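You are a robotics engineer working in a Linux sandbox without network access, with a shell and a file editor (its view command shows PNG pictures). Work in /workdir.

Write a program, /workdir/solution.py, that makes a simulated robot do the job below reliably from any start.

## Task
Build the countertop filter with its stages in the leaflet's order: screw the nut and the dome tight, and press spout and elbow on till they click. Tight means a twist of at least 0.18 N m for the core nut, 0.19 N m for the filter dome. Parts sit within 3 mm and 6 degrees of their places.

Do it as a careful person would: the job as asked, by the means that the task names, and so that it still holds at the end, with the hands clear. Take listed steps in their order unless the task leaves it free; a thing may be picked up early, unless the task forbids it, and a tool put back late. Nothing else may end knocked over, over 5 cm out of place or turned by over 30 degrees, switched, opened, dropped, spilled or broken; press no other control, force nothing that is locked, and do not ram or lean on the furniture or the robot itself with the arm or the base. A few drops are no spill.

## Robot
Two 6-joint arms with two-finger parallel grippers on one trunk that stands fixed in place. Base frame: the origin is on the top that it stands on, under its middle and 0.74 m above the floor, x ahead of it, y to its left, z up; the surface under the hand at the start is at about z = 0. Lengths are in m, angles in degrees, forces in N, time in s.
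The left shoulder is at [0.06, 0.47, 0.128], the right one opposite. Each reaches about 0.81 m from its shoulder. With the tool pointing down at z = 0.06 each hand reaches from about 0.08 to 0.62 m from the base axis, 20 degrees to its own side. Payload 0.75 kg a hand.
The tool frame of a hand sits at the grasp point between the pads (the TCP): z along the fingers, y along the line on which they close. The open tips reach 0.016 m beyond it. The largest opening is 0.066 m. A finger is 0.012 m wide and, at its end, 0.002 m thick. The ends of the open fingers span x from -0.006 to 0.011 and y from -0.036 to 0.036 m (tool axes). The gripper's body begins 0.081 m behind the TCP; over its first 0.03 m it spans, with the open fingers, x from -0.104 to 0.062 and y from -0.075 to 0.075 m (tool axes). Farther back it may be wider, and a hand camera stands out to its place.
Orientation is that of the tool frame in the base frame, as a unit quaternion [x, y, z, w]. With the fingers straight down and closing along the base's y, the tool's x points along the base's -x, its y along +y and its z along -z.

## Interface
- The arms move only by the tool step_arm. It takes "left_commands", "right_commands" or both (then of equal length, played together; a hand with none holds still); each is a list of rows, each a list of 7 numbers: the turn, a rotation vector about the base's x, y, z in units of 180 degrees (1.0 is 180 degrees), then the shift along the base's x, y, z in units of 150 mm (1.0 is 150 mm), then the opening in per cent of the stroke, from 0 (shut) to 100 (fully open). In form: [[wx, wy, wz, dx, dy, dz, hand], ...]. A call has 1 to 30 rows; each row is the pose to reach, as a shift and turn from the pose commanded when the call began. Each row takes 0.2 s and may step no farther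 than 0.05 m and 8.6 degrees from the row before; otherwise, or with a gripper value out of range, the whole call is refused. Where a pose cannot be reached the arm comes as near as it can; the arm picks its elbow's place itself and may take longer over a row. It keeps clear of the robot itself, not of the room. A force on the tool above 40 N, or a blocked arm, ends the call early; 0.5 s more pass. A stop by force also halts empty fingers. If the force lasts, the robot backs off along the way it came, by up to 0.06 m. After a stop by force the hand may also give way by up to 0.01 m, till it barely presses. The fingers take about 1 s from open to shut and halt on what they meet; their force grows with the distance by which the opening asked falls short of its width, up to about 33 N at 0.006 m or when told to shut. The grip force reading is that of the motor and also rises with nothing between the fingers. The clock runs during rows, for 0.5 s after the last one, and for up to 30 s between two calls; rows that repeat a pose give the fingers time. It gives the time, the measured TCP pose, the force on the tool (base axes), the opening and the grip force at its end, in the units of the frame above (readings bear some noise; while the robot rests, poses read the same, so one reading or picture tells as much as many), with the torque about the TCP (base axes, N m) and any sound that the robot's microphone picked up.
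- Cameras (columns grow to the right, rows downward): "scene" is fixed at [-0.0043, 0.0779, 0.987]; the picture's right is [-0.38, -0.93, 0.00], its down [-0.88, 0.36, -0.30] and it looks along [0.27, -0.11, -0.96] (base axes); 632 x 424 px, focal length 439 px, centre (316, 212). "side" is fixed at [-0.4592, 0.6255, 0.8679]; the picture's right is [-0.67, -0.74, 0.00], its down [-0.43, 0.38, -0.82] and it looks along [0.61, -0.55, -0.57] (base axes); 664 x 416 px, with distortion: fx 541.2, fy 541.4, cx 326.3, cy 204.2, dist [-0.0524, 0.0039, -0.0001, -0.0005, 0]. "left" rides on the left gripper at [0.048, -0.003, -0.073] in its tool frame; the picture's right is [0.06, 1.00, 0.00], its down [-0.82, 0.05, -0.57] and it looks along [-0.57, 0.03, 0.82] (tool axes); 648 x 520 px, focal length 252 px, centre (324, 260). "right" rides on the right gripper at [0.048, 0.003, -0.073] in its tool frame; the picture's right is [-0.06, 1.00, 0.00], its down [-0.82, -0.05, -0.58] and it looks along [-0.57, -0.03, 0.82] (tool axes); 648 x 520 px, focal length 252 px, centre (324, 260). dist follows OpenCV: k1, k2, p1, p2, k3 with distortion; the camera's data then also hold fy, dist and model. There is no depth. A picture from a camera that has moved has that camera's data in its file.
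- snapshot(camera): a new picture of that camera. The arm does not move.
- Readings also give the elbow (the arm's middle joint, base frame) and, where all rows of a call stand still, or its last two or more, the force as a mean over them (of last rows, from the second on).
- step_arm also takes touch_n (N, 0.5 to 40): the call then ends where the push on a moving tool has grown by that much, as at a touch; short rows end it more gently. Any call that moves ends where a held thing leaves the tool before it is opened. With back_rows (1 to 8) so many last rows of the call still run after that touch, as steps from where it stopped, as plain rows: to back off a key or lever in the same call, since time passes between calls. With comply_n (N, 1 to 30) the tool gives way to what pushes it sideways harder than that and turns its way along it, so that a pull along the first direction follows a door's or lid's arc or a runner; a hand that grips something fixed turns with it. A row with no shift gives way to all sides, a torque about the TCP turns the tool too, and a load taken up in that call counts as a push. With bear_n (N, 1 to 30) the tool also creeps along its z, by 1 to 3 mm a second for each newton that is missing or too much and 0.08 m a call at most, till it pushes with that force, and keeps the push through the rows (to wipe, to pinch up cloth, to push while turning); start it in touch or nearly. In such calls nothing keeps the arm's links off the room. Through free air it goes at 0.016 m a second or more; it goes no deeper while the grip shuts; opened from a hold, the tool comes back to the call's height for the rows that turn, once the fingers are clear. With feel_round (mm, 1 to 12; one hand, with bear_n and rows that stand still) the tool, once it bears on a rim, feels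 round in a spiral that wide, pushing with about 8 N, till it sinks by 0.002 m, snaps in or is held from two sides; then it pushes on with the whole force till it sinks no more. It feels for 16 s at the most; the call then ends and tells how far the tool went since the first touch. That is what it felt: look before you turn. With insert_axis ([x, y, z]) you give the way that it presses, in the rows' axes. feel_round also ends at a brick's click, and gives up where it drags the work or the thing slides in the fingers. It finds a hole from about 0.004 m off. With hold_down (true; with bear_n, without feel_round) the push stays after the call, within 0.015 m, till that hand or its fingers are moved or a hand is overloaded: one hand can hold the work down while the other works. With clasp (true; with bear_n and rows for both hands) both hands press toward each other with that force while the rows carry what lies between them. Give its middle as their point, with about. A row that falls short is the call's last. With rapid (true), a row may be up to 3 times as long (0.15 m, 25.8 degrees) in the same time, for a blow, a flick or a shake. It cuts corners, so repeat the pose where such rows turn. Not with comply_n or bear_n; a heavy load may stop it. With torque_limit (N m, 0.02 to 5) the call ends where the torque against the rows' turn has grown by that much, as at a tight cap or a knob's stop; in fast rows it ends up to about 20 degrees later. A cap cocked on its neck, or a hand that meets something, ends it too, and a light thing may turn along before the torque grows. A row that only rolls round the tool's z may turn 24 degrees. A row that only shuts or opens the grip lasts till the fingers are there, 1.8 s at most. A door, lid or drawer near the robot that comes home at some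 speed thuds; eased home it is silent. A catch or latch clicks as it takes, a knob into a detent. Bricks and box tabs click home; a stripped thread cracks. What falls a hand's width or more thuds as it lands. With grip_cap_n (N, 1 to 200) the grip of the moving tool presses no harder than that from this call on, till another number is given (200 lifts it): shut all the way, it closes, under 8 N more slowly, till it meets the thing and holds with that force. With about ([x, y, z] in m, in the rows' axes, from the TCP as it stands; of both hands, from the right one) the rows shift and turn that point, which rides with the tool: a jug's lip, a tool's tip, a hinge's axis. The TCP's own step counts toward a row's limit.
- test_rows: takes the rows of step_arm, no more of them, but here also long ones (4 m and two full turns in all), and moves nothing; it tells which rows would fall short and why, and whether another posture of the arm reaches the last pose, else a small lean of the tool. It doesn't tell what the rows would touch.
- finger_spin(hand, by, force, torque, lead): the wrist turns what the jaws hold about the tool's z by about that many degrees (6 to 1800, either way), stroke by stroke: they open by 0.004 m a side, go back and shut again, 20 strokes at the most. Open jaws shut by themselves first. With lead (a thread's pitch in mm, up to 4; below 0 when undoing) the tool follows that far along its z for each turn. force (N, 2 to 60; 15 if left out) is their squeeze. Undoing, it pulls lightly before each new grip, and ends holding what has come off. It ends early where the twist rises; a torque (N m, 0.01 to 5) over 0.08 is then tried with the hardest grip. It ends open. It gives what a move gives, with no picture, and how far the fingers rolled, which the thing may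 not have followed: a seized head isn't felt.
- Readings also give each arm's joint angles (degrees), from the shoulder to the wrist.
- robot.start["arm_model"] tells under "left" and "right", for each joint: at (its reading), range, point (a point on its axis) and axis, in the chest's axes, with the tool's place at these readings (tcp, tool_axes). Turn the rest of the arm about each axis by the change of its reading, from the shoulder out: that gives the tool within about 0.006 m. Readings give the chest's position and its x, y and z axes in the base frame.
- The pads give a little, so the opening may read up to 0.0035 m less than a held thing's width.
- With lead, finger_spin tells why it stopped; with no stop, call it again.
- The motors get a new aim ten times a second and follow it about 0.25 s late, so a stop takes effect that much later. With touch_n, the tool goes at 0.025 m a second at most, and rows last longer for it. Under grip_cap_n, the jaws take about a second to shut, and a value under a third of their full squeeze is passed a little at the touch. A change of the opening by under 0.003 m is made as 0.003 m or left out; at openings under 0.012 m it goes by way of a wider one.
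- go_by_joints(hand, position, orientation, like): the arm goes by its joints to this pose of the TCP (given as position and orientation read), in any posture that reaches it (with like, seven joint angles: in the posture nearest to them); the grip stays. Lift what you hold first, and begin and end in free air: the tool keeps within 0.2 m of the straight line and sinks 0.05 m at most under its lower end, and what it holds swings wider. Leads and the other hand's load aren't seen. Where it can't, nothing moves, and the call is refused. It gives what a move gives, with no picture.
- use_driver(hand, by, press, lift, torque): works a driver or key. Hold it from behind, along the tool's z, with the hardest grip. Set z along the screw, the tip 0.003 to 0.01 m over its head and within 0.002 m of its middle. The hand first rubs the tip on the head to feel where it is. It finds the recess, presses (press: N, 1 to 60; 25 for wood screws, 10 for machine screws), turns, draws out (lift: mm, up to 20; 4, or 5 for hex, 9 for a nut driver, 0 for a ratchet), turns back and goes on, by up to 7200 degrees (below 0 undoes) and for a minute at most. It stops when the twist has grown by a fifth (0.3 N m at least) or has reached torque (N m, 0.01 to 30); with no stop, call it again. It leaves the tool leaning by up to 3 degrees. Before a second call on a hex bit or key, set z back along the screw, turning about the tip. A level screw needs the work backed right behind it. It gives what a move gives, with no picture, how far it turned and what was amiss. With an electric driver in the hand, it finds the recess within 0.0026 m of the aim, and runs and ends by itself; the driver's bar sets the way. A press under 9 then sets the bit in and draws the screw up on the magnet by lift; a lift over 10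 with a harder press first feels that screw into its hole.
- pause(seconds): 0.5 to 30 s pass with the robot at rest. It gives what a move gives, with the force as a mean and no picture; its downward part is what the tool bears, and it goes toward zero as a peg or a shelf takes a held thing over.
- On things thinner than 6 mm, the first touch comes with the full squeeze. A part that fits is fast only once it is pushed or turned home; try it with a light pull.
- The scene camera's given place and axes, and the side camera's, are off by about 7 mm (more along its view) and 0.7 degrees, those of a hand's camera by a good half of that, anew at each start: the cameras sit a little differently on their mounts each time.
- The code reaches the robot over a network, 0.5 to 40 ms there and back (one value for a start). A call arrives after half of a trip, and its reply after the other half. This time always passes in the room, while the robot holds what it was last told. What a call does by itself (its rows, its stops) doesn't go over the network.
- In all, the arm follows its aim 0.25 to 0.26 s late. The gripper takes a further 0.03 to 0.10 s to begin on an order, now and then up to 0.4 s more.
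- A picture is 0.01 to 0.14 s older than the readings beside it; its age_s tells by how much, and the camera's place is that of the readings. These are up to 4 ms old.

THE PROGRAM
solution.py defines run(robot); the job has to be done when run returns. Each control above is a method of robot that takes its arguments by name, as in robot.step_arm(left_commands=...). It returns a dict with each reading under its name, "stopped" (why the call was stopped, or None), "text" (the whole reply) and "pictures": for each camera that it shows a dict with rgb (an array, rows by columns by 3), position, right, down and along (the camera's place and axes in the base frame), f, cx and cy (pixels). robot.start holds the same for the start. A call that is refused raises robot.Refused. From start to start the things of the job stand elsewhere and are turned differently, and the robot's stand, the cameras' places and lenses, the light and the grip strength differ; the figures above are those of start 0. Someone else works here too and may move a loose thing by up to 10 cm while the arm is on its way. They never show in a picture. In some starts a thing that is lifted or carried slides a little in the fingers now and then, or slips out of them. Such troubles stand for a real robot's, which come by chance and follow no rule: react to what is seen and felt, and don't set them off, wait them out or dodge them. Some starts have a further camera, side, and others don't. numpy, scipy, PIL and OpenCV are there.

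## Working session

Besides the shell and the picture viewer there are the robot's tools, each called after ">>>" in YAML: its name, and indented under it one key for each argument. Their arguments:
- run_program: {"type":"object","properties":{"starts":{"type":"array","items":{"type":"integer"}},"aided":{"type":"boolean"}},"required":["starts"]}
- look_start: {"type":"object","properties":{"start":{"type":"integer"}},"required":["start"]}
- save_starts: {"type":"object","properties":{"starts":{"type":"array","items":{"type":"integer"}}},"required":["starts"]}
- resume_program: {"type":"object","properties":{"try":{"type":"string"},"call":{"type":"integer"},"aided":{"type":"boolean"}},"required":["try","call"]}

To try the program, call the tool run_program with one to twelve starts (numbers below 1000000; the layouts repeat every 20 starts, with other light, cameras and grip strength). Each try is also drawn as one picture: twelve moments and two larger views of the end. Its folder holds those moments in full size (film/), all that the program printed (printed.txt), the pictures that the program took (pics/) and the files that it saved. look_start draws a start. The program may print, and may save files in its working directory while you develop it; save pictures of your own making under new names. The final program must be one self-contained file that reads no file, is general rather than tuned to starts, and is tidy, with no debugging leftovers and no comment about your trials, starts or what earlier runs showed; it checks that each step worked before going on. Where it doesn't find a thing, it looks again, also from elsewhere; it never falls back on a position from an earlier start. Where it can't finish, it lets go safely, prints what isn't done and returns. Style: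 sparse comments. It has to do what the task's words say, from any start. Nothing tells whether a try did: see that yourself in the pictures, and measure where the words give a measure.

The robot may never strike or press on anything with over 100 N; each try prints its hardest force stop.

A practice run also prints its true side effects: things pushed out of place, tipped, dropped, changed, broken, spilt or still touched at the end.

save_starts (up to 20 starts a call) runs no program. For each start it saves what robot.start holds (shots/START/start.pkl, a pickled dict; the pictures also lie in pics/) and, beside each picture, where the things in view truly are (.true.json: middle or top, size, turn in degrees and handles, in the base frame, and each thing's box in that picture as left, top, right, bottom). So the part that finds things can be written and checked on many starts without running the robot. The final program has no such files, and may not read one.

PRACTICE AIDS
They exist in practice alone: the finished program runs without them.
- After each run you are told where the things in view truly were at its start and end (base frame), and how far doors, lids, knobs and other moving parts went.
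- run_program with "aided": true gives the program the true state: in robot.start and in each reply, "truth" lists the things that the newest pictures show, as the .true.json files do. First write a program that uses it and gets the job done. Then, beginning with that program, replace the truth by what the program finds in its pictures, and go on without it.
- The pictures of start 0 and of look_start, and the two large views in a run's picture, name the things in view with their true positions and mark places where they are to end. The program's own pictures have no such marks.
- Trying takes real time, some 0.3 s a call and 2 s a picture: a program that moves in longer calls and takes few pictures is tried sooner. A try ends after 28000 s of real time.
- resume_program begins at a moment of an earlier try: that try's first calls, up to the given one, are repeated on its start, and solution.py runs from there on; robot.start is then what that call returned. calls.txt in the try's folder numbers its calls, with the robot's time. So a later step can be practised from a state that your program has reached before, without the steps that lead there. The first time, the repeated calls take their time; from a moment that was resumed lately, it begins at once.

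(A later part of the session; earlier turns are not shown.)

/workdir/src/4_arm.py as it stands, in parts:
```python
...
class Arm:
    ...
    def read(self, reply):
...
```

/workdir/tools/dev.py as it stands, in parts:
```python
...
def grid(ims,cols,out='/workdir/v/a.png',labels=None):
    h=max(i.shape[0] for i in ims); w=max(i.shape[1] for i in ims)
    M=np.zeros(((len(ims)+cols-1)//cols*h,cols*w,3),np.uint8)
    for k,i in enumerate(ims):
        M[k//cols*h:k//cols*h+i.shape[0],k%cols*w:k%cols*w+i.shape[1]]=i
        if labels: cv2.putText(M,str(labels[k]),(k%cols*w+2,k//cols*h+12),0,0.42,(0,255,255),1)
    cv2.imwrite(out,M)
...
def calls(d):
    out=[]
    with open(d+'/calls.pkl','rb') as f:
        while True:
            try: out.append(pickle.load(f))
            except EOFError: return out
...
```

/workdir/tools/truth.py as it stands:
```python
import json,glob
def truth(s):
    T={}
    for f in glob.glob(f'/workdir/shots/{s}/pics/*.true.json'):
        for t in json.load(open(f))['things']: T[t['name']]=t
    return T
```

```bash
cd /workdir; cat src/5_parts.py src/6_job.py src/7_sight.py
```

```text
class Part:
    """A part of the filter, in a frame at the middle of its underside.

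    seat: its place on the base. bulk: cylinders that enclose it. width: between the fingers.
    grasps: tool poses in its frame, by lean and yaw. entry: the top of what it goes over.
    rests: the height at which it lies on the tray.
    """

    def __init__(self, name, shape, seat, bulk, width, grasps, entry=STUD_TOP, rests=0.004, squeeze=20):
        self.name, self.shape, self.seat, self.bulk, self.width = name, shape, frame(seat), bulk, width
        self.grasps, self.entry, self.rests, self.squeeze = grasps, entry, rests, squeeze
        self.round, self.level, self.drawbacks = not seat[:2].any(), seat[2], 0
        self.points = np.concatenate([centre + radius * spokes(unit(b - a), 8) for a, b, radius in bulk
                                      for centre in np.linspace(a, b, 2 + int(np.linalg.norm(b - a) / 0.02))])
        self.height = self.points[:, 2].max()


PAD = np.array([0.0025, 0, 0.009])
ALL_ROUND = np.arange(0, 360, 10.0)


def grasps(hold, leans, yaws=ALL_ROUND, pad=PAD):
    return pointing(hold, np.array(yaws, float), np.array(leans, float)[:, None]) @ frame(-pad)


def disc(name, shape, radius, height, level, holds, **more):
    return Part(name, shape, level * Z, [(ORIGIN, height * Z, radius)], 2 * radius, holds, **more)


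SEAL = disc('core seal', washer_shape('red', 0.01885, 0.004), 0.01885, 0.004, BOSS_TOP, grasps(0.004 * Z, [38]),
            rests=0.012, squeeze=200)
STAGES = [disc(name + ' stage', stage_shape(colour), 0.022, 0.02, BOSS_TOP + 0.004 + 0.02 * k, grasps(0.013 * Z, [35]))
          for k, (name, colour) in enumerate([('sediment', 'white'), ('alloy', 'gold'), ('carbon', 'black'),
                                              ('mineral', 'pink'), ('stone', 'green')])]
PLATE = disc('pressure plate', washer_shape('grey', 0.0208, 0.008), 0.0208, 0.008, BOSS_TOP + 0.104,
             grasps(0.0085 * Z, [0, 10]), rests=0.012)
NUT = disc('core nut', nut_shape(), 0.0142, 0.014, BOSS_TOP + 0.112, grasps(0.0105 * Z, [0], pad=PAD * Z))
DOME = disc('filter dome', dome_shape(), 0.029, 0.163, SLAB_TOP, grasps(0.152 * Z, [15, 20, 25, 30, 35]))
SPOUT = Part('spout', tube_shape().add(sleeve_shape(), np.eye(4)), OUTLET + COLLAR_TOP * Z,
             [(ORIGIN, 0.034 * Z, 0.01), *tube_shape().solids], 0.0094,
             grasps(0.11 * Z, [-30, -20, -10, 0, 10, 20, 30], [-90, 90]), NIPPLE_TOP, squeeze=200)

# The elbow is best held by its sleeve; held by its branch, the hand can also lean sideways.
BRANCH = 0.0232 * Z
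BY_SLEEVE = grasps(BRANCH - 0.002 * X, [-50, -40, -35, -30, 40, 45, 50, 60], [0, 180])
BY_BRANCH = np.concatenate([frame(BRANCH - 0.02 * X) @ turned(X, roll) @ grasps(ORIGIN, range(-40, 41, 10), [0, 180])
                            for roll in range(-45, 46, 15)])
ELBOW = Part('inlet elbow', elbow_shape(), INLET + COLLAR_TOP * Z,
             [(ORIGIN, 0.034 * Z, 0.01), (BRANCH, BRANCH - 0.028 * X, 0.01)], 0.0196,
             np.r_[BY_SLEEVE, BY_BRANCH], NIPPLE_TOP, squeeze=200)
ELBOW.drawbacks = 1.5 * (np.arange(len(ELBOW.grasps)) >= len(BY_SLEEVE))[:, None]
PARTS = [SEAL, *STAGES, PLATE, NUT, DOME, SPOUT, ELBOW]

BASE, SOCKET = base_shape(), socket_shape()
SOCKETED = tube_shape().add(SOCKET, np.eye(4))
BASE_BULK = [(x * X, x * X + SLAB_TOP * Z, 0.06) for x in (-0.035, 0, 0.035)] + [
    (ORIGIN, BOSS_TOP * Z, 0.025), (ORIGIN, STUD_TOP * Z, 0.006),
    (OUTLET, OUTLET + NIPPLE_TOP * Z, 0.008), (INLET, INLET + NIPPLE_TOP * Z, 0.008)]
TRUNK = [(ORIGIN, 0.05 * Z, 0.05), (ORIGIN, Z, 0.03)]
PEDESTAL = [(ORIGIN, 0.03 * Z, 0.11), (ORIGIN, 0.2 * Z, 0.07)]


BACK_OFF = 0.045


def placed(solids, pose):
    return [(*transform(pose, np.array([a, b])), radius) for a, b, radius in solids]


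def distance(points, solids):
    """The least distance of each set of points from these cylinders."""
    least = np.full(points.shape[:-2], np.inf)
    for a, b, radius in solids:
        axis, length = unit(b - a), np.linalg.norm(b - a)
        along = (points - a) @ axis
        aside = np.sqrt(np.maximum(((points - a) ** 2).sum(-1) - along ** 2, 0)) - radius
        beyond = np.abs(along - length / 2) - length / 2
        apart = np.hypot(np.maximum(aside, 0), np.maximum(beyond, 0)) + np.minimum(np.maximum(aside, beyond), 0)
        least = np.minimum(least, apart.min(-1))
    return least


def levelled(pose):
    return upright(pose[:3, 3], heading(pose[:, 0]))


def mask(view, solids):
    for a, b, radius in solids:
        view.cover(np.concatenate([end + radius * spokes(unit(b - a), 16) for end in (a, b)]))


class Bench:
    """What is where on the table, and how the arms get about among it."""

    def __init__(self, robot):
        self.robot = robot
        self.arms = {side: Arm(robot, side) for side in ('left', 'right')}
        self.base, self.places, self.built = None, {}, []
        self.held, self.grasp = None, None
        self.fixtures = TRUNK + [solid for arm in self.arms.values()
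                                 for solid in placed(PEDESTAL, frame(arm.shoulder * [1, 1, 0]))]
        self.far = 0.45

    def obstacles(self, without=None):
        solids = list(self.fixtures)
        if self.base is not None:
            solids += placed(BASE_BULK, self.base)
        for part, pose in [*self.places.items(), *((part, self.base @ part.seat) for part in self.built)]:
            if part is not without:
                solids += placed(part.bulk, pose)
        return solids

    def clearance(self, tools, points, without=None):
        """How far points on the hand keep from things, the table, and the leaflet that leans behind them."""
        points = transform(tools, points)
        height = points[..., 2]
        behind = np.maximum(self.far + 0.4 * height - points[..., 0], height - 0.28)
        return np.minimum(distance(points, self.obstacles(without)), np.minimum(behind, height).min(-1))

    def cost(self, arm, tools, opening=FULL_OPENING, without=None, lift=0.0):
        """How awkward tool poses are; with lift, also coming down to them from so high and backing off again."""
        joints, room = arm.solve(tools)
        poses = [tools]
        if lift:
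            poses += [raised(tools, lift), tools @ frame(-BACK_OFF * Z)]
            room = np.min([room] + [arm.solve(pose, joints)[1] for pose in poses[1:]], axis=0)
        cost = np.abs(joints[..., 3]) / 60 + np.abs(joints[..., 5]) / 200 + np.maximum(25 - room, 0) / 10
        cost[room < 2] = np.inf
        for pose, wanted in zip(poses, (0.012, 0.025, 0.02)) if (room >= 2).any() else ():
            clear = self.clearance(pose[room >= 2], hand_points(opening), without)
            cost[room >= 2] += 100 * np.maximum(wanted - clear, 0) + 1000 * np.maximum(-clear, 0)
        return cost

    def travel(self, arm, tool, without=None):
        """Goes to a pose by the lowest way that keeps clear of things."""
        points = hand_points(max(arm.width, arm.opening))
        if self.held:
            points = np.r_[points, transform(self.grasp, self.held.points)]
        start, best = arm.tool, (-np.inf, None)
        ends = self.clearance(np.array([start, tool]), points, without)
        for lift, slant in itertools.product(np.arange(0, 0.28, 0.03), (0, 1)):
            level = min(start[2, 3], tool[2, 3]) + lift
            legs = []
            for end in (start, tool):
                rise = max(level - end[2, 3], 0) * (Z - slant * end[:3, 2] * [1, 1, 0] / max(-end[2, 2], 0.5))
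                legs.append(arm.solve(frame(np.linspace(ORIGIN, rise, 2 + int(np.linalg.norm(rise) / 0.03))) @ end))
            if min(legs[0][1][1:].min(), legs[1][1].min()) < 0:
                continue
            path = np.r_[legs[0][0][1:], arm.swing_path(legs[0][0][-1], legs[1][0][-1]), legs[1][0][-2::-1]]
            path = path[np.abs(np.diff(path, axis=0, prepend=arm.joints[None])).max(1) > 0.01]
            if not len(path):
                return
            tools = arm.tool_at(path)
            away = np.linalg.norm(tools[:, None, :3, 3] - [start[:3, 3], tool[:3, 3]], axis=2)
            wanted = np.minimum(0.025, (ends - 0.004 + 0.15 * away).min(1))
            margin = (self.clearance(tools, points, without) - wanted).min()
            if margin > best[0]:
                best = margin, path
            if margin > 0:
                break
        log('travel', arm.side, 1000 * tool[:3, 3], 'lift', lift, slant, 'margin %.1f' % (1000 * best[0]), 1000 * ends)  #D
        if best[0] < -0.015:
            raise Trouble(f'the {arm.side} arm finds no clear way')
        if stopped := arm.follow(best[1]):
            raise Trouble(f'the {arm.side} arm was stopped on its way: {stopped}')

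    def park(self, arm):
        self.travel(arm, pointing(arm.shoulder + [0.14, 0.04 * np.sign(arm.shoulder[1]), 0.16], 0, 0))

    def look_at(self, arm, target, side, lean, reach, roll=0):
        """Takes a picture with the target in its free part, from about so many degrees to the side."""
        aside = np.array([0, -15, 15, -30, 30.0])
        tools = pointing(ORIGIN, heading(target - arm.shoulder) + side + aside, lean) @ turned(Z, roll)
        sight = arm.mount[:3, 3] + reach * rotate(arm.mount, unit(np.array([0, -0.42, 1])))
        tools = frame(target - rotate(tools, sight)) @ tools
        cost = self.cost(arm, tools) + np.abs(aside) / 30
        if cost.min() > 10:
            raise Trouble(f'the {arm.side} arm finds no place to look from')
        self.travel(arm, tools[cost.argmin()])
        return arm.look()


class Scene(Bench):
    """Finds things in the pictures."""

    def assembly(self):
        shape = Shape().add(BASE, np.eye(4))
        for part in self.built:
            shape.add(part.shape, part.seat)
        return shape

    def survey(self):
        for arm in self.arms.values():
            self.park(arm)
        view = View(self.robot.snapshot(camera='scene')['pictures']['scene'])
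        low, high = (0.08, -0.55), (0.55, 0.55)
        self.base = scan(view, BASE, low, high, 0, np.arange(0, 360, 10), 0.005)[0][1]
        mask(view, placed(BASE_BULK, self.base))
        for part in (DOME, *STAGES, ELBOW, SEAL, NUT, PLATE):
            found = scan(view, part.shape, low, high, part.rests, [0] if part.round else np.arange(0, 360, 45), 0.003)
            self.places[part] = found[0][1]
            mask(view, placed(part.bulk, found[0][1]))
            log(part.name, 1000 * found[0][1][:2, 3], [round(float(s), 2) for s, _ in found])  #D
        self.far = max(pose[0, 3] for pose in self.places.values()) + 0.07

    def calibrate(self, arm):
        arm.opening = FULL_OPENING
        arm.find_mount()
        shape, place, sightings = self.assembly(), self.base[:3, 3], []
        for side, lean, reach, roll in ((0, 15, 0.31, 0), (0, 15, 0.29, 60), (0, 15, 0.29, -60), (45, 30, 0.26, 20),
                                        (-45, 30, 0.26, -20), (0, 45, 0.22, 0), (0, 25, 0.25, 0)):
            try:
                view = self.look_at(arm, place + 0.03 * Z, side, lean, reach, roll)
            except Trouble as trouble:
                log(trouble)  #D
                continue
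            rough = spread((3, 3, 5), (20, 20, 8)) if len(sightings) < 3 else spread(1.2, 5)
            fit = Fit([view], shape, search([view], shape, self.base, rough, 4000), spread(4, 20))
            note('base', view, fit)  #D
            if fit.quality > 0.5:
                sightings.append((view, fit))
                self.base, misfits = arm.calibrate(sightings, place)
        arm.calibrated = True

    def see_base(self, view, sigma=spread((0.3, 0.3, 1.5), (3, 3, 1))):
        fit = refine([view], self.assembly(), self.base, sigma)
        note('base', view, fit, 'moved', 1000 * gap(self.base, fit.pose)[3:])  #D
        if fit.quality > 0.5 and fit.count > 40:
            self.base = levelled(fit.pose)
        return fit

    def see_held(self, arm, view):
        part, guess = self.held, arm.tool @ self.grasp
        fit = Fit([view], part.shape, search([view], part.shape, guess, spread(3, 2)), spread(5, 5), guess)
        note('held', view, fit, 'moved', 1000 * gap(guess, fit.pose)[3:], np.degrees(gap(guess, fit.pose)[:3]))  #D
        self.grasp = inverse(arm.tool) @ fit.pose
        mask(view, placed(part.bulk, fit.pose))
        return fit

    def spot(self, view, part, reach):
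        """Looks for a loose part within reach of where it was. Returns whether it is there."""
        centre, yaws = self.places[part][:2, 3], [0] if part.round else np.arange(0, 360, 15)
        for _, pose in scan(view, part.shape, centre - reach, centre + reach, part.rests, yaws, 0.003, 2):
            fit = refine([view], part.shape, pose, spread((0.5, 0.5, 0.01 if part.round else 8), (3, 3, 2)))
            note('spot ' + part.name, view, fit)  #D
            if fit.quality > 0.6 and fit.colour > 0.25:
                self.places[part] = levelled(fit.pose)
                return True
        return False

    def spot_spout(self, view, centre):
        leans = frame(ORIGIN, rotation(np.radians(1.7) * np.r_[[ORIGIN], spokes(Z, 10)]))
        turns = (leans[:, None] @ turned(Z, np.arange(0, 360, 3.0))).reshape(-1, 4, 4)
        for _, pose in scan(view, SOCKET, centre - 0.16, centre + 0.16, SPOUT.rests, [0], 0.003, 3):
            foot = refine([view], SOCKET, pose, spread((0.3, 0.3, 0.01), (3, 3, 1)))
            if foot.quality > 0.6:
                poses = upright(foot.pose[:3, 3]) @ turns
                poses = poses[np.argsort(-match([view], SPOUT.shape, poses, 0.0015, 200))[:8]]
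                fit = max((Fit([view], SOCKETED, pose, spread((1, 1, 3), 1)) for pose in poses), key=lambda f: f.quality)
                note('spot spout', view, fit)  #D
                if fit.quality > 0.77 and fit.count > 115:
                    self.places[SPOUT] = fit.pose
                    return True
        return False

    def find_spout(self, arm):
        """The spout is too thin for the scene camera, and stands among the parts that go on last."""
        centre = np.mean([self.places[part][:3, 3] for part in (PLATE, NUT, DOME, ELBOW) if part in self.places], axis=0)
        for side, lean in ((-25, 30), (25, 30), (-50, 35), (0, 20), (50, 35)):
            if self.spot_spout(self.look_at(arm, centre + 0.06 * Z, side, lean, 0.32), centre[:2]):
                return
        raise Trouble('the spout is not to be seen')

    def inspect(self, arm, part):
        """Looks over the part and its neighbours before the hand goes down among them."""
        arm.opening = FULL_OPENING
        target = self.places[part][:3, 3]
        view = self.look_at(arm, target + part.height / 3 * Z, 0, 15, 0.27 + part.height / 4)
        for other, pose in list(self.places.items()):
            shown = view.free[view.index(view.project(pose[:3, 3] + other.height / 3 * Z))]
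            if other is not SPOUT and (other is part or shown and np.linalg.norm(pose[:3, 3] - target) < 0.2):
                if not (self.spot(view, other, 0.018) or self.spot(view, other, 0.13)) and other is part:
                    raise Trouble(f'the {part.name} is not where it was')
```

```bash
cd /workdir; cat src/8_work.py src/0_dev.txt tools/build.py tools/dev.py tools/sim.py; ls exp tools runs shots
```

```text
TIP = np.array([0.008, 0, 0.016])
SHOULDER = 0.148


class Job(Scene):
    def plan(self, arm, part):
        """The grasp that suits both the part's place and its seat."""
        there = self.cost(arm, self.base @ part.seat @ part.grasps, part.width + 0.01, part, part.entry + 0.015 - part.level)
        cost = self.cost(arm, self.places[part] @ part.grasps, part.width + 0.02, part, 0.05) + part.drawbacks
        cost += there.min(1, keepdims=True) if part.round else there
        log('plan', part.name, np.unravel_index(cost.argmin(), cost.shape), cost.min())  #D
        return part.grasps.reshape(-1, 4, 4)[cost.argmin()]

    def pick(self, arm, part):
        self.inspect(arm, part)
        grasp = self.plan(arm, part)
        arm.opening = min(part.width + 0.022, FULL_OPENING)
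        hover = max(0.022, part.height + 0.008 - transform(grasp, TIP)[2])
        for _ in range(3):
            guess = self.places[part]
            self.travel(arm, raised(guess @ grasp, hover))
            view = arm.look()
            shape, sigma = SOCKETED if part is SPOUT else part.shape, spread((1, 1, 0.01 if part.round else 4), 3)
            fit = refine([view], shape, guess, sigma)
            note(part.name, view, fit, 'moved', 1000 * gap(guess, fit.pose)[3:])  #D
            if fit.quality < 0.55:
                raise Trouble(f'the {part.name} is not where it was')
            self.places[part] = fit.pose if part is SPOUT else levelled(fit.pose)
            if np.linalg.norm(gap(guess, fit.pose)[3:]) < 0.006:
                break
        goal = self.places[part] @ grasp
        arm.settle(raised(goal, hover - 0.008), 0.001, 0.004)
        if arm.lower(goal, 6) > 0.004:
            raise Trouble(f'the fingers are held up above the {part.name}')
        arm.settle(goal, 0.001, 0.002, 1)
        arm.grip(0, part.squeeze)
        log('gripped', 1000 * arm.width, arm.reply[arm.side + '_gripper_force'])  #D
        self.held, self.grasp = part, inverse(arm.tool) @ self.places.pop(part)
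        arm.move(raised(arm.tool, 0.045 if part is SPOUT else 0.025), 0.01, rest=0)

    def over(self, level, yaw):
        """The tool pose that holds the part over its seat at this height; a round one with the hand along yaw."""
        part, tool = self.held, inverse(self.grasp)
        if part.round:
            tool = turned(Z, yaw + 90 - heading(tool[:, 1]) - heading(self.base[:, 0])) @ tool
        return raised(self.base @ part.seat @ tool, level - part.level)

    def misplaced(self, arm):
        """How far the held part is beside its seat's axis, how high it is above the base, and how much it leans."""
        pose = inverse(self.base) @ arm.tool @ self.grasp
        return np.linalg.norm(pose[:2, 3] - self.held.seat[:2, 3]), pose[2, 3], angle(pose[:3, 2], Z)

    def see_both(self, arm):
        view = arm.look()
        self.see_held(arm, view)
        self.see_base(view)
        log('   misplaced', np.array(self.misplaced(arm)) * [1000, 1000, 1])  #D

    def centre(self, arm, level, yaw, within):
        for _ in range(4):
            arm.settle(self.over(level, yaw), min(within, 0.0008), 0.002)
            self.see_both(arm)
            aside, _, lean = self.misplaced(arm)
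            if aside < within and lean < 1.5:
                break

    def approach(self, arm, within):
        """Brings the held part just above what it goes over. Returns the hand's yaw there."""
        part = self.held
        tools = self.over(part.level, ALL_ROUND if part.round else 0).reshape(-1, 4, 4)
        yaw = ALL_ROUND[self.cost(arm, tools, part.width + 0.01, part, part.entry + 0.015 - part.level).argmin()]
        tool = self.over(part.entry + 0.015, yaw)
        away = unit(rotate(tool, arm.mount[:3, 3]) * [1, 1, 0]) if part.round else unit(rotate(self.base, part.seat[:3, 3] * [1, 1, 0]))
        self.travel(arm, frame((0.05 if part is DOME else 0.02) * away) @ tool)
        self.see_both(arm)
        self.centre(arm, part.entry + 0.006, yaw, within)
        return yaw

    def release(self, arm):
        arm.ease()
        arm.grip(min(self.held.width + 0.012, FULL_OPENING))
        self.places[self.held], self.held = arm.tool @ self.grasp, None

    def back_off(self, arm, length=BACK_OFF):
        arm.move(arm.tool @ frame(-length * Z), 0.015)

    def check_seat(self, arm, part):
        """How far the part is above its seat, in a new picture."""
        view = arm.look()
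        seen = view.free.copy()
        mask(view, placed(part.bulk, self.base @ part.seat))
        self.see_base(view)
        view.free = seen
        seat = self.base @ part.seat
        fit = refine([view], part.shape, seat, spread((1.5, 1.5, 0.01 if part.round else 4), (1, 1, 3)))
        note('seated', view, fit, 'off', 1000 * gap(seat, fit.pose)[3:], np.degrees(gap(seat, fit.pose)[:3]))  #D
        self.places.pop(part)
        self.built.append(part)

    def slide_on(self, arm, part):
        yaw = self.approach(arm, 0.0012)
        checkpoint(self, part.name + ' above', yaw=yaw)  #D
        arm.lower(self.over(max(SHOULDER - 0.01, part.level + 0.0005), yaw), 8)
        arm.lower(self.over(part.level + 0.0005, yaw), 12, 0.025)
        self.see_both(arm)
        self.release(arm)
        self.back_off(arm)
        self.check_seat(arm, part)

    def push_on(self, arm, part):
        """The seal is a snug fit: it has to meet the core's shoulder squarely."""
        yaw = self.approach(arm, 0.0012)
        checkpoint(self, part.name + ' above', yaw=yaw)  #D
        for attempt in range(3):
            self.centre(arm, SHOULDER + 0.005, yaw, 0.0006)
            for most in (10, 18, 25, 32):
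                arm.lower(self.over(SHOULDER - 0.014, yaw), most, 0.006)
                self.see_both(arm)
                aside, level, lean = self.misplaced(arm)
                if level < SHOULDER - 0.008 or lean > 4 or aside > 0.0028:
                    break
            if level < SHOULDER - 0.008:
                break
        else:
            raise Trouble('the seal does not go onto the core')
        self.release(arm)
        checkpoint(self, part.name + ' on', yaw=yaw)  #D
        tool = pointing(self.base[:3, 3], yaw, 38) @ frame(-TIP)
        top = self.places[part][2, 3] - self.base[2, 3] + 0.004
        arm.settle(raised(tool, top + 0.008), 0.002)
        arm.grip(0.02)
        arm.lower(raised(tool, top - 0.002), 6, 0.005)
        arm.lower(raised(tool, part.level + 0.003), 32, 0.01, 0.0025)
        arm.ease()
        arm.move(raised(arm.tool, 0.006), rest=0)
        arm.grip(0.05)
        self.back_off(arm)
        self.check_seat(arm, part)


def run(robot):
    job = Job(robot)
    job.survey()
    left, right = job.arms['left'], job.arms['right']
    job.calibrate(left)
    rest(job, [SEAL] + STAGES)


def rest(job, parts):
    left, right = job.arms['left'], job.arms['right']
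    for part in parts:
        if not job.held:
            checkpoint(job, part.name)
            job.pick(left, part)
        (job.push_on if part is SEAL else job.slide_on)(left, part)
    job.park(left)
    job.calibrate(right)
    job.find_spout(right)
    checkpoint(job, 'plate')
    job.pick(right, PLATE)
    job.slide_on(right, PLATE)
    checkpoint(job, 'nut')


import os, pickle, time
np.set_printoptions(precision=2, suppress=True, linewidth=200)
DEV = dict(calls=[], trace=[], n=0, t=0, quiet=False, out='.')
def log(*a):
    with open(DEV['out'] + '/log.txt', 'a') as f:
        print('%3d %5.1f' % (DEV['n'], DEV['t']), *[('%.2f' % x) if isinstance(x, float) else x for x in a], file=f)
def trace(kind, **k): DEV['trace'].append((kind, k))
def note(tag, view, fit, *a):
    log(tag, 'q %.2f n %d c %.2f' % (fit.quality, fit.count, getattr(fit, 'colour', 0)), 1000 * fit.pose[:3, 3], 'tilt', np.degrees(fit.pose[:2, 2]), 'yaw %.1f' % heading(fit.pose[:, 0]), *a)
    im = np.clip(view.image[..., ::-1], 0, 255).astype(np.uint8).copy(); im[~view.free] //= 2
    im = cv2.resize(im, None, fx=2, fy=2)
    if id(view) in getattr(fit, 'marks', {}):
        for p, o, g in zip(*fit.marks[id(view)]):
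            cv2.circle(im, tuple(map(int, (2 * p + 0.5).round())), 1, (0, 255, 0) if abs(o) < 1 and g > 0.034 else (0, 0, 255), -1)
    os.makedirs(DEV['out'] + '/fits', exist_ok=True)
    cv2.imwrite(DEV['out'] + '/fits/%03d_%s.jpg' % (DEV['n'], tag.replace(' ', '_')), im, [1, 85])
class Recorder:
    def __init__(s, robot):
        s.robot, s.start, s.Refused = robot, robot.start, robot.Refused
        s.keep('start', {}, robot.start)
    def keep(s, name, k, r):
        r = dict(r)
        if 'pictures' in r:
            r['pictures'] = {c: dict(p, rgb=cv2.imencode('.png', p['rgb'], [16, 1])[1]) for c, p in r['pictures'].items()}
        with open('calls.pkl', 'ab') as f: pickle.dump((name, k, r), f)
    def __getattr__(s, name):
        def call(**k):
            DEV['n'] += 1
            r = getattr(s.robot, name)(**k); s.keep(name, k, r)
            DEV['t'] = r.get('t', DEV['t']); DEV['truth'] = r.get('truth', DEV.get('truth'))
            usual = ('stops so far', 'left_', 'right_', 'chest', 't:', 'left joints allow', 'right joints allow', 'taken', 'truth')
            odd = [l for l in r['text'].split('\n') if l and not l.startswith(usual)]
            if odd and name != 'snapshot': log('      >>', name, odd)
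            return r
        return call
class _Out(pickle.Pickler):
    def persistent_id(s, o): return o.name if isinstance(o, Part) else None
class _In(pickle.Unpickler):
    def persistent_load(s, n): return next(p for p in PARTS if p.name == n)
def checkpoint(job, tag, **extra):
    log('=====', tag)
    st = dict(job={k: v for k, v in job.__dict__.items() if k not in ('robot', 'arms')}, n=DEV['n'], extra=extra,
              arms={h: {k: v for k, v in a.__dict__.items() if k != 'robot'} for h, a in job.arms.items()})
    with open(DEV['out'] + '/ck_%03d_%s.pkl' % (DEV['n'], tag.replace(' ', '_')), 'wb') as f: _Out(f).dump(st)
def restore(robot, path):
    st = _In(open(path, 'rb')).load(); job = Job.__new__(Job); job.__dict__.update(st['job']); job.robot = robot; job.arms = {}
    for h, d in st['arms'].items():
        a = job.arms[h] = Arm.__new__(Arm); a.__dict__.update(d); a.robot = robot
    DEV['n'] = st['n']
    return job, st['extra']
def truly(robot, camera, *names):
    r = robot.snapshot(camera=camera)
    for t in (r.get('truth') or {}).get('things', []) if isinstance(r.get('truth'), dict) else r.get('truth') or []:
        if any(n in t['name'] for n in names): log('   TRUE', t['name'], t['centre'], 'yaw', t.get('yaw'), 'tilt', t.get('tilt'), t.get('foot_top_z'))
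    return r
import sys,glob,re
final='final' in sys.argv; extra=[a for a in sys.argv[1:] if a.endswith('.py')]
files=sorted(glob.glob('/workdir/src/[1-9]_*.py'))
txt=''.join(open(f).read() for f in files)
if final:
    txt=''.join(l for l in txt.splitlines(True) if not l.rstrip().endswith('#D'))
else:
    txt+=open('/workdir/src/0_dev.txt').read()+''.join('\n\n'+open(f).read() for f in extra)
    txt+='''
_run = run
def run(robot):
    t0 = time.process_time()
    try: _run(Recorder(robot))
    finally:
        pickle.dump(DEV['trace'], open('trace.pkl', 'wb')); log('cpu', time.process_time() - t0)
'''
open('/workdir/solution.py','w').write(txt); compile(txt,'solution.py','exec'); print(len(txt.splitlines()),'lines')
import glob,pickle,json,time,sys,os
for _f in sorted(glob.glob('/workdir/src/[1-9]_*.py')): exec(compile(open(_f).read(),_f,'exec'))
exec(open("/workdir/src/0_dev.txt").read()); DEV["out"]="/workdir/v"
exec(open('/workdir/tools/truth.py').read())
def draw(v,shape=None,pose=None,fit=None,sc=2,crop=None,pad=25,size=None):
    im=np.clip(v.image[...,::-1],0,255).astype(np.uint8); im=im.copy(); im[~v.free]//=2
    if fit is not None and id(v) in getattr(fit,'marks',{}): px,off,g=fit.marks[id(v)]; good=(np.abs(off)<1)&(g>0.034)
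    elif shape is not None:
        P,a,seen=outline(shape.edges,inverse(v.place)@pose); px=v.pixels(P)[seen]; good=np.ones(len(px),bool)
    else: px=np.zeros((0,2)); good=[]
    H,W=v.free.shape
    if crop=='auto':
        crop=(0,0,W,H) if not len(px) else (int(np.clip(px[:,0].min()-pad,0,W-10)),int(np.clip(px[:,1].min()-pad,0,H-10)),int(np.clip(px[:,0].max()+pad,10,W)),int(np.clip(px[:,1].max()+pad,10,H)))
    if crop is None: crop=(0,0,W,H)
    im=im[crop[1]:crop[3],crop[0]:crop[2]]
    if size: sc=size/max(im.shape[:2])
    im=cv2.resize(im,None,fx=sc,fy=sc,interpolation=cv2.INTER_CUBIC)
    for p,gd in zip(px,good): cv2.circle(im,tuple(map(int,((p-crop[:2]+0.5)*sc-0.5).round())),1,(0,255,0) if gd else (0,0,255),-1)
    return im
def grid(ims,cols,out='/workdir/v/a.png',labels=None):
    h=max(i.shape[0] for i in ims); w=max(i.shape[1] for i in ims)
    M=np.zeros(((len(ims)+cols-1)//cols*h,cols*w,3),np.uint8)
    for k,i in enumerate(ims):
        M[k//cols*h:k//cols*h+i.shape[0],k%cols*w:k%cols*w+i.shape[1]]=i
        if labels: cv2.putText(M,str(labels[k]),(k%cols*w+2,k//cols*h+12),0,0.42,(0,255,255),1)
    cv2.imwrite(out,M)
def loadlog(d): return pickle.load(open(d+'/log.pkl','rb'))
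def calls(d):
    out=[]
    with open(d+'/calls.pkl','rb') as f:
        while True:
            try: out.append(pickle.load(f))
            except EOFError: return out
def decode(r):
    r=dict(r)
    if 'pictures' in r: r['pictures']={c:dict(p,rgb=cv2.imdecode(p['rgb'],1)) for c,p in r['pictures'].items()}
    return r
class Fake:
    class Refused(Exception): pass
    def __init__(s,start): s.start=start
class Replay:
    class Refused(Exception): pass
    class End(BaseException): pass
    def __init__(s,d):
        s.L=calls(d); s.start=decode(s.L[0][2]); s.i=0
    def __getattr__(s,name):
        def call(**k):
            s.i+=1; DEV['n']=s.i
            if s.i>=len(s.L): raise Replay.End()
            if s.L[s.i][0]!=name: print('mismatch',s.i,name,s.L[s.i][0]); raise Replay.End()
            return decode(s.L[s.i][2])
        return call
def replay(d,f=None):
    os.system('rm -rf /workdir/v/log.txt /workdir/v/fits'); import traceback
    try: (f or run)(Replay(d))
    except (Exception,Replay.End):
        tb=sys.exc_info()[2]; traceback.print_exc(limit=-1); fr=[]
        while tb: fr.append(tb.tb_frame); tb=tb.tb_next
        return {x.f_code.co_name:x.f_locals for x in fr}
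def scatter(series,title='',size=(400,300)):
    im=np.full((size[1],size[0],3),255,np.uint8); X_=np.concatenate([s[0] for s in series]); Y_=np.concatenate([s[1] for s in series])
    x0,x1,y0,y1=X_.min(),X_.max(),Y_.min(),Y_.max(); f=lambda x,y:(int(10+(x-x0)/(x1-x0+1e-9)*(size[0]-20)),int(size[1]-10-(y-y0)/(y1-y0+1e-9)*(size[1]-40)))
    cv2.line(im,f(0,y0),f(0,y1),(200,200,200)); cv2.line(im,f(x0,0),f(x1,0),(200,200,200))
    for s,c in zip(series,[(200,0,0),(0,0,220),(0,150,0),(0,150,200),(150,0,150)]):
        for x,y in zip(*s): cv2.circle(im,f(x,y),2,c,-1)
    cv2.putText(im,'%s x[%.2f,%.2f] y[%.2f,%.2f]'%(title,x0,x1,y0,y1),(2,14),0,0.42,(0,0,0),1); return im
# crude dry run: ideal robot with backlash, vision stubbed; only to catch exceptions and bad plans
exec(open('/workdir/tools/dev.py').read())
import traceback
st0=pickle.load(open('/workdir/shots/0/start.pkl','rb'))
PIC={c:dict(p) for c,p in st0['pictures'].items()}
class Sim:
    class Refused(Exception): pass
    def __init__(s,start):
        s.start=start; s.A={h:Arm(Fake(start),h) for h in('left','right')}
        s.cmd={h:a.reading for h,a in s.A.items()}; s.q={h:a.joints for h,a in s.A.items()}; s.qc=dict(s.q); s.w={h:0.066 for h in s.A}; s.t=0; s.text=''
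    def reply(s):
        r=dict(t=s.t,stopped=None,text=s.text); s.text=''
        for h,a in s.A.items():
            P=a.chain(s.q[h])[0]; j=np.zeros(7); j[a.JOINTS]=s.q[h]
            r.update({h+'_position':P[:3,3],h+'_orientation':Rotation.from_matrix(P[:3,:3]).as_quat(),h+'_joint angles':j,h+'_force':[0,0,0],h+'_ft_torque':[0,0,0],h+'_opening':s.w[h],h+'_gripper_force':0})
        DEV['t']=float(s.t); DEV['n']+=1
        return r
    def step_arm(s,**k):
        for h,a in s.A.items():
            rows=k.get(h+'_commands')
            if rows is None: continue
            assert len(rows)<=30; P0=s.cmd[h]; prev=P0
            for r in np.array(rows):
                P=nudge(P0,np.r_[r[:3]*np.pi,r[3:6]*0.15]); g=gap(prev,P); prev=P
                if np.linalg.norm(g[3:])>0.05 or np.degrees(np.linalg.norm(g[:3]))>8.6: print('REFUSED',g); raise s.Refused('step')
                s.qc[h]=a.unchain(P,s.qc[h])[0]; s.q[h]=np.clip(s.q[h],s.qc[h]-a.SLACK,s.qc[h]+a.SLACK)
                assert 0<=r[6]<=100.001
                s.w[h]=r[6]/100*0.066 if r[6]>0 else NOW[0].width-0.001; s.t+=0.2
            s.cmd[h]=P; s.t+=0.6
            if NOW[0] in (SPOUT,ELBOW) and JOB[0].held and a.chain(s.q[h])[0][2,3]+JOB[0].grasp[2,3]*0 and (JOB[0].arms[h].tool_at(s.q[h])@JOB[0].grasp)[2,3]<0.0295 and np.linalg.norm((JOB[0].arms[h].tool_at(s.q[h])@JOB[0].grasp-JOB[0].base@NOW[0].seat)[:2,3])<0.01: s.text='sound: a click'
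        return s.reply()
    def finger_spin(s,**k): s.t+=20; s.text=SPUN; return s.reply()
    def pause(s,**k): return s.reply()
    def snapshot(s,camera):
        p=dict(PIC[camera])
        if camera in s.A:
            a=s.A[camera]; C=a.chain(s.q[camera])[0]@a.given_mount; p.update(position=C[:3,3],right=C[:3,0],down=C[:3,1],along=C[:3,2])
        return dict(pictures={camera:p},text='',stopped=None)
SPUN='the twist rose to 0.3 N m'
NOW=[SEAL]; JOB=[None]; TR={}
class Fit:
    def __init__(s,views,shape,start,sigma,prior=None,**k):
        s.pose=start; s.quality=.9; s.count=150; s.colour=.8; s.information=np.diag(spread(.1,.3)**-2.)
def search(views,shape,guess,sigma,count=0): return guess
def match(views,shape,poses,*a): return -np.linalg.norm(gap(poses,TR[SPOUT]),axis=1)
def scan(view,shape,low,high,height,yaws,step,keep=4):
    for p in PARTS:
        if shape is p.shape or (p is SPOUT and shape is SOCKET): return [(0.6,TR[p])]
    return [(0.6,TR['base'])]
def note(*a): pass
def checkpoint(job,tag,**k): log('=====',tag)
Arm.find_mount=lambda s: True
_pick=Job.pick
def pick(s,arm,part): NOW[0]=part; JOB[0]=s; return _pick(s,arm,part)
Job.pick=pick
for a in sys.argv[1:]:
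    if a.endswith('.py'): exec(open(a).read())
for s in [int(a) for a in sys.argv[1:] if a.isdigit()] or range(20):
    T=truth(s); os.system('rm -f /workdir/v/log.txt'); DEV['n']=0; NOW[0]=SEAL
    TR['base']=upright(T['filter base']['centre'][:2]+[0],T['filter base']['yaw'])
    for p in PARTS:
        t=T.get(p.name) or dict(centre=[0.42,0.19,0],yaw=0)
        TR[p]=upright(t['centre'][:2]+[p.rests],t['yaw'])@frame(0.0256*Y if p is SPOUT else 0.009*X if p is ELBOW else ORIGIN)
    t0=time.time(); sim=Sim(pickle.load(open('/workdir/shots/%d/start.pkl'%s,'rb')))
    try: run(sim)
    except Exception: traceback.print_exc(limit=-3)
    L=open('/workdir/v/log.txt').read().split('\n'); os.system('cp /workdir/v/log.txt /workdir/v/sim%d.txt'%s)
    tight=[l[:4]+l.split('margin')[1].split()[0] for l in L if 'margin -' in l]; plans=[l.split()[-1] for l in L if ' plan ' in l]
    print(s,'calls',DEV['n'],'t %.0f'%sim.t,'cpu %.0f'%(time.time()-t0),'tight',tight,'plans',' '.join(plans),[l[10:] for l in L if 'TROUBLE' in l][:3],flush=True)
exp:
base.py
e1.py
e2.py
e3.py
e4.py
id1.py
kin.py
s1.py
s2.py
s3.py
s4.py
t1.py

runs:
002_start3
003_start3
004_start3
005_start0
005_start1
005_start16
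005_start9
006_start0
007_start0
008_start1
009_start0
010_start0
011_start0
012_start0
013_start0
014_start0
015_start0
016_start0
017_start0
018_start0
019_start0
020_start0

shots:
0
1
10
11
12
13
14
15
16
17
18
19
2
3
4
5
6
7
8
9

tools:
an2.py
an2b.py
build.py
c1.py
c2.py
c3.py
c4.py
c5.py
c6.py
c7.py
c8.py
crop.py
dev.py
fitlib.py
lagan.py
logm.py
mont.py
s1.py
s2.py
s3.py
s4.py
s5.py
s6.py
shapefit.py
sim.py
stiff.py
t1.py
t2.py
t3.py
t4.py
t5.py
t6.py
t7.py
tr.py
truth.py
u1.py
u2.py
u3.py
u4.py
```

View /workdir/start0/pics/000_scene.png

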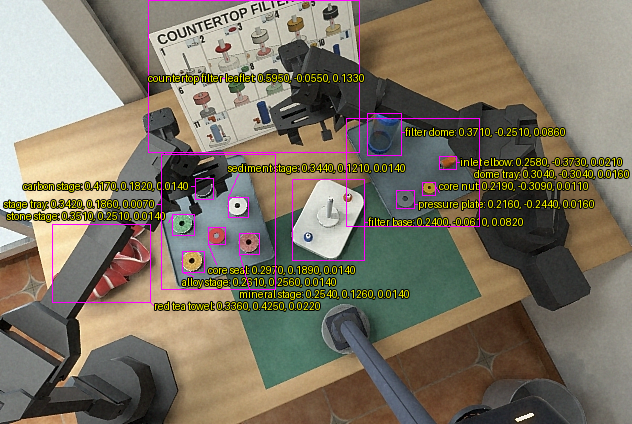

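View /workdir/start0/pics/000_side.png

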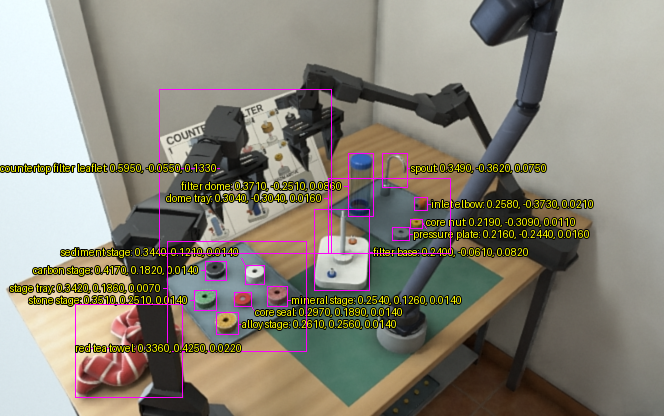

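```bash
cd /workdir; tail -30 runs/020_start0/log.txt | cut -c1-220; cat > /tmp/a.py <<'E'
exec(open('/workdir/tools/dev.py').read())
L=calls('/workdir/runs/020_start0')
for i in range(len(L)-4,len(L)):
    n,k,r=L[i]
    print(i,n,r.get('right_joint angles'),r.get('right_elbow'),r.get('right_position'),r.get('stopped'))
ims=[]
for s in range(20):
    im=cv2.imread('/workdir/shots/%d/pics/000_scene.png'%s) if os.path.exists('/workdir/shots/%d/pics/000_scene.png'%s) else None
    if im is None: print(os.listdir('/workdir/shots/%d'%s), os.listdir('/workdir/shots/%d/pics'%s)); break
    ims.append(cv2.resize(im,None,fx=0.6,fy=0.6,interpolation=cv2.INTER_AREA))
grid(ims,4,labels=list(range(20)))
E
python3 /tmp/a.py
```

```text
238 356.7 base q 0.61 n 240 c 0.15 [245.94 -54.47   1.04] tilt [ 0.27 -1.38] yaw 131.1 moved [ 0.15 -0.18  1.19]
238 356.7    misplaced [  3.86 119.4    3.92]
242 361.7 base q 0.66 n 253 c 0.16 [246.87 -55.18   1.04] tilt [-0.38 -0.65] yaw 131.5 moved [ 0.92 -0.7   0.01]
242 361.7 seated q 0.87 n 92 c 0.02 [246.07 -55.17 123.14] tilt [0.71 0.54] yaw 131.5 off [-0.79  0.01  0.1 ] [-0.54  0.71  0.  ]
242 361.7 travel left [199.9 510.1 288.1] lift 0.00 0 margin 4.7 [28.98 95.33]
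244 368.5 mount q 0.98 n 84 c 1.00 [ 2.19 -5.96 96.53] tilt [  0.06 -32.97] yaw -94.9 [ 2.9  -1.5  -9.68]
244 368.5 travel right [ 214.12 -119.34  239.98] lift 0.00 0 margin 63.6 [99.74 88.87]
246 373.6 base q 0.84 n 450 c 0.12 [234.24 -55.13   0.12] tilt [ 0.85 -0.98] yaw 131.1
246 373.6 calibrated right [-0.02 -0.15 -0.19 -1.11  0.86 -0.26] [-0.1  -0.02 -0.19] [6.94 7.62 0.  ] 131.32 misfit [0.11]
246 373.6 travel right [ 214.12 -100.45  224.37] lift 0.00 0 margin 33.3 [79.5  58.34]
248 377.3 base q 0.80 n 446 c 0.12 [245.88 -55.29   0.75] tilt [ 0.39 -0.18] yaw 131.4
248 377.3 calibrated right [-0.02 -0.17 -0.19 -1.    0.86 -1.59] [-0.17  0.3  -0.17] [8.36 7.14 0.  ] 132.67 misfit [1.13 1.25]
248 377.3 travel right [ 229.56 -113.23  222.95] lift 0.00 0 margin 32.8 [56.86 57.86]
250 382.7 base q 0.82 n 403 c 0.10 [248.16 -55.15   1.62] tilt [-0.43 -0.12] yaw 132.5
250 382.7 calibrated right [-0.01 -0.2  -0.17 -1.13  1.   -0.44] [-0.73  0.51  0.07] [7.4  8.08 0.  ] 131.53 misfit [0.95 2.2  1.51]
250 382.7 travel right [ 274.44 -139.77  177.88] lift 0.00 0 margin 27.7 [58.69 56.9 ]
252 385.8 base q 0.76 n 494 c 0.10 [247.65 -54.93   1.6 ] tilt [-0.14 -0.16] yaw 131.4
252 385.8 calibrated right [-0.01 -0.26 -0.08 -1.28  0.97  0.08] [-0.76  0.52  0.06] [6.5  8.77 0.  ] 131.04 misfit [1.03 2.09 1.63 0.31]
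252 385.8 travel right [161.93 -86.36 176.96] lift 0.00 0 margin 27.1 [58.3  52.16]
254 389.8 base q 0.75 n 521 c 0.14 [246.84 -54.82   0.28] tilt [-0.03 -0.07] yaw 131.0
254 389.8 calibrated right [-0.01 -0.31 -0.04 -1.28  0.99  0.03] [-0.76  0.4  -0.08] [6.57 9.05 0.  ] 131.09 misfit [0.98 2.09 1.74 0.56 1.32]
254 389.8 travel right [ 207.57 -137.33  127.42] lift 0.00 0 margin 22.8 [50.63 61.55]
256 393.1 base q 0.74 n 513 c 0.13 [247.33 -55.93   0.56] tilt [ 0.04 -0.19] yaw 131.3
256 393.1 calibrated right [-0.01 -0.13 -0.33 -1.33  1.11  0.01] [-0.82  0.39  0.4 ] [5.79 8.18 0.  ] 131.15 misfit [1.26 1.78 2.   0.71 1.53 1.65]
256 393.1 travel right [ 215.47 -118.65  176.6 ] lift 0.00 0 margin 21.5 [60.09 50.7 ]
258 395.5 base q 0.75 n 491 c 0.12 [247.32 -55.27   0.86] tilt [-0.18  0.05] yaw 131.1
258 395.5 calibrated right [-0.01 -0.13 -0.34 -1.32  1.11  0.06] [-0.82  0.44  0.36] [5.8  8.16 0.  ] 131.09 misfit [1.23 1.87 1.91 0.8  1.55 1.68 1.32]
258 395.5 travel right [ 148.22 -319.35  256.59] lift 0.00 0 margin 44.8 [50.51 85.88]
259 399.4       >> step_arm ['the right upper arm leant on something, up to 39 N', 'hardest press of base, trunk or arm so far: 34 N', 'stopped in row 12 (right hand): the arm was blocked (upper arm on something outside)
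259 399.4 cpu 30.25
221 snapshot None None None None
222 step_arm [66.4, -11.0, 0.0, 117.1, 0.6, 48.7, 0.5] [0.0601, -0.469, 0.4339] [0.2083, -0.1262, 0.17] None
223 snapshot None None None None
224 step_arm [97.2, -45.0, 0.0, 125.4, -28.8, 93.0, 76.6] [0.0809, -0.639, 0.3821] [0.1372, -0.3143, 0.2586] stopped in row 12 (right hand): the arm was blocked (upper arm on something outside); the commanded pose is now the measured one
```

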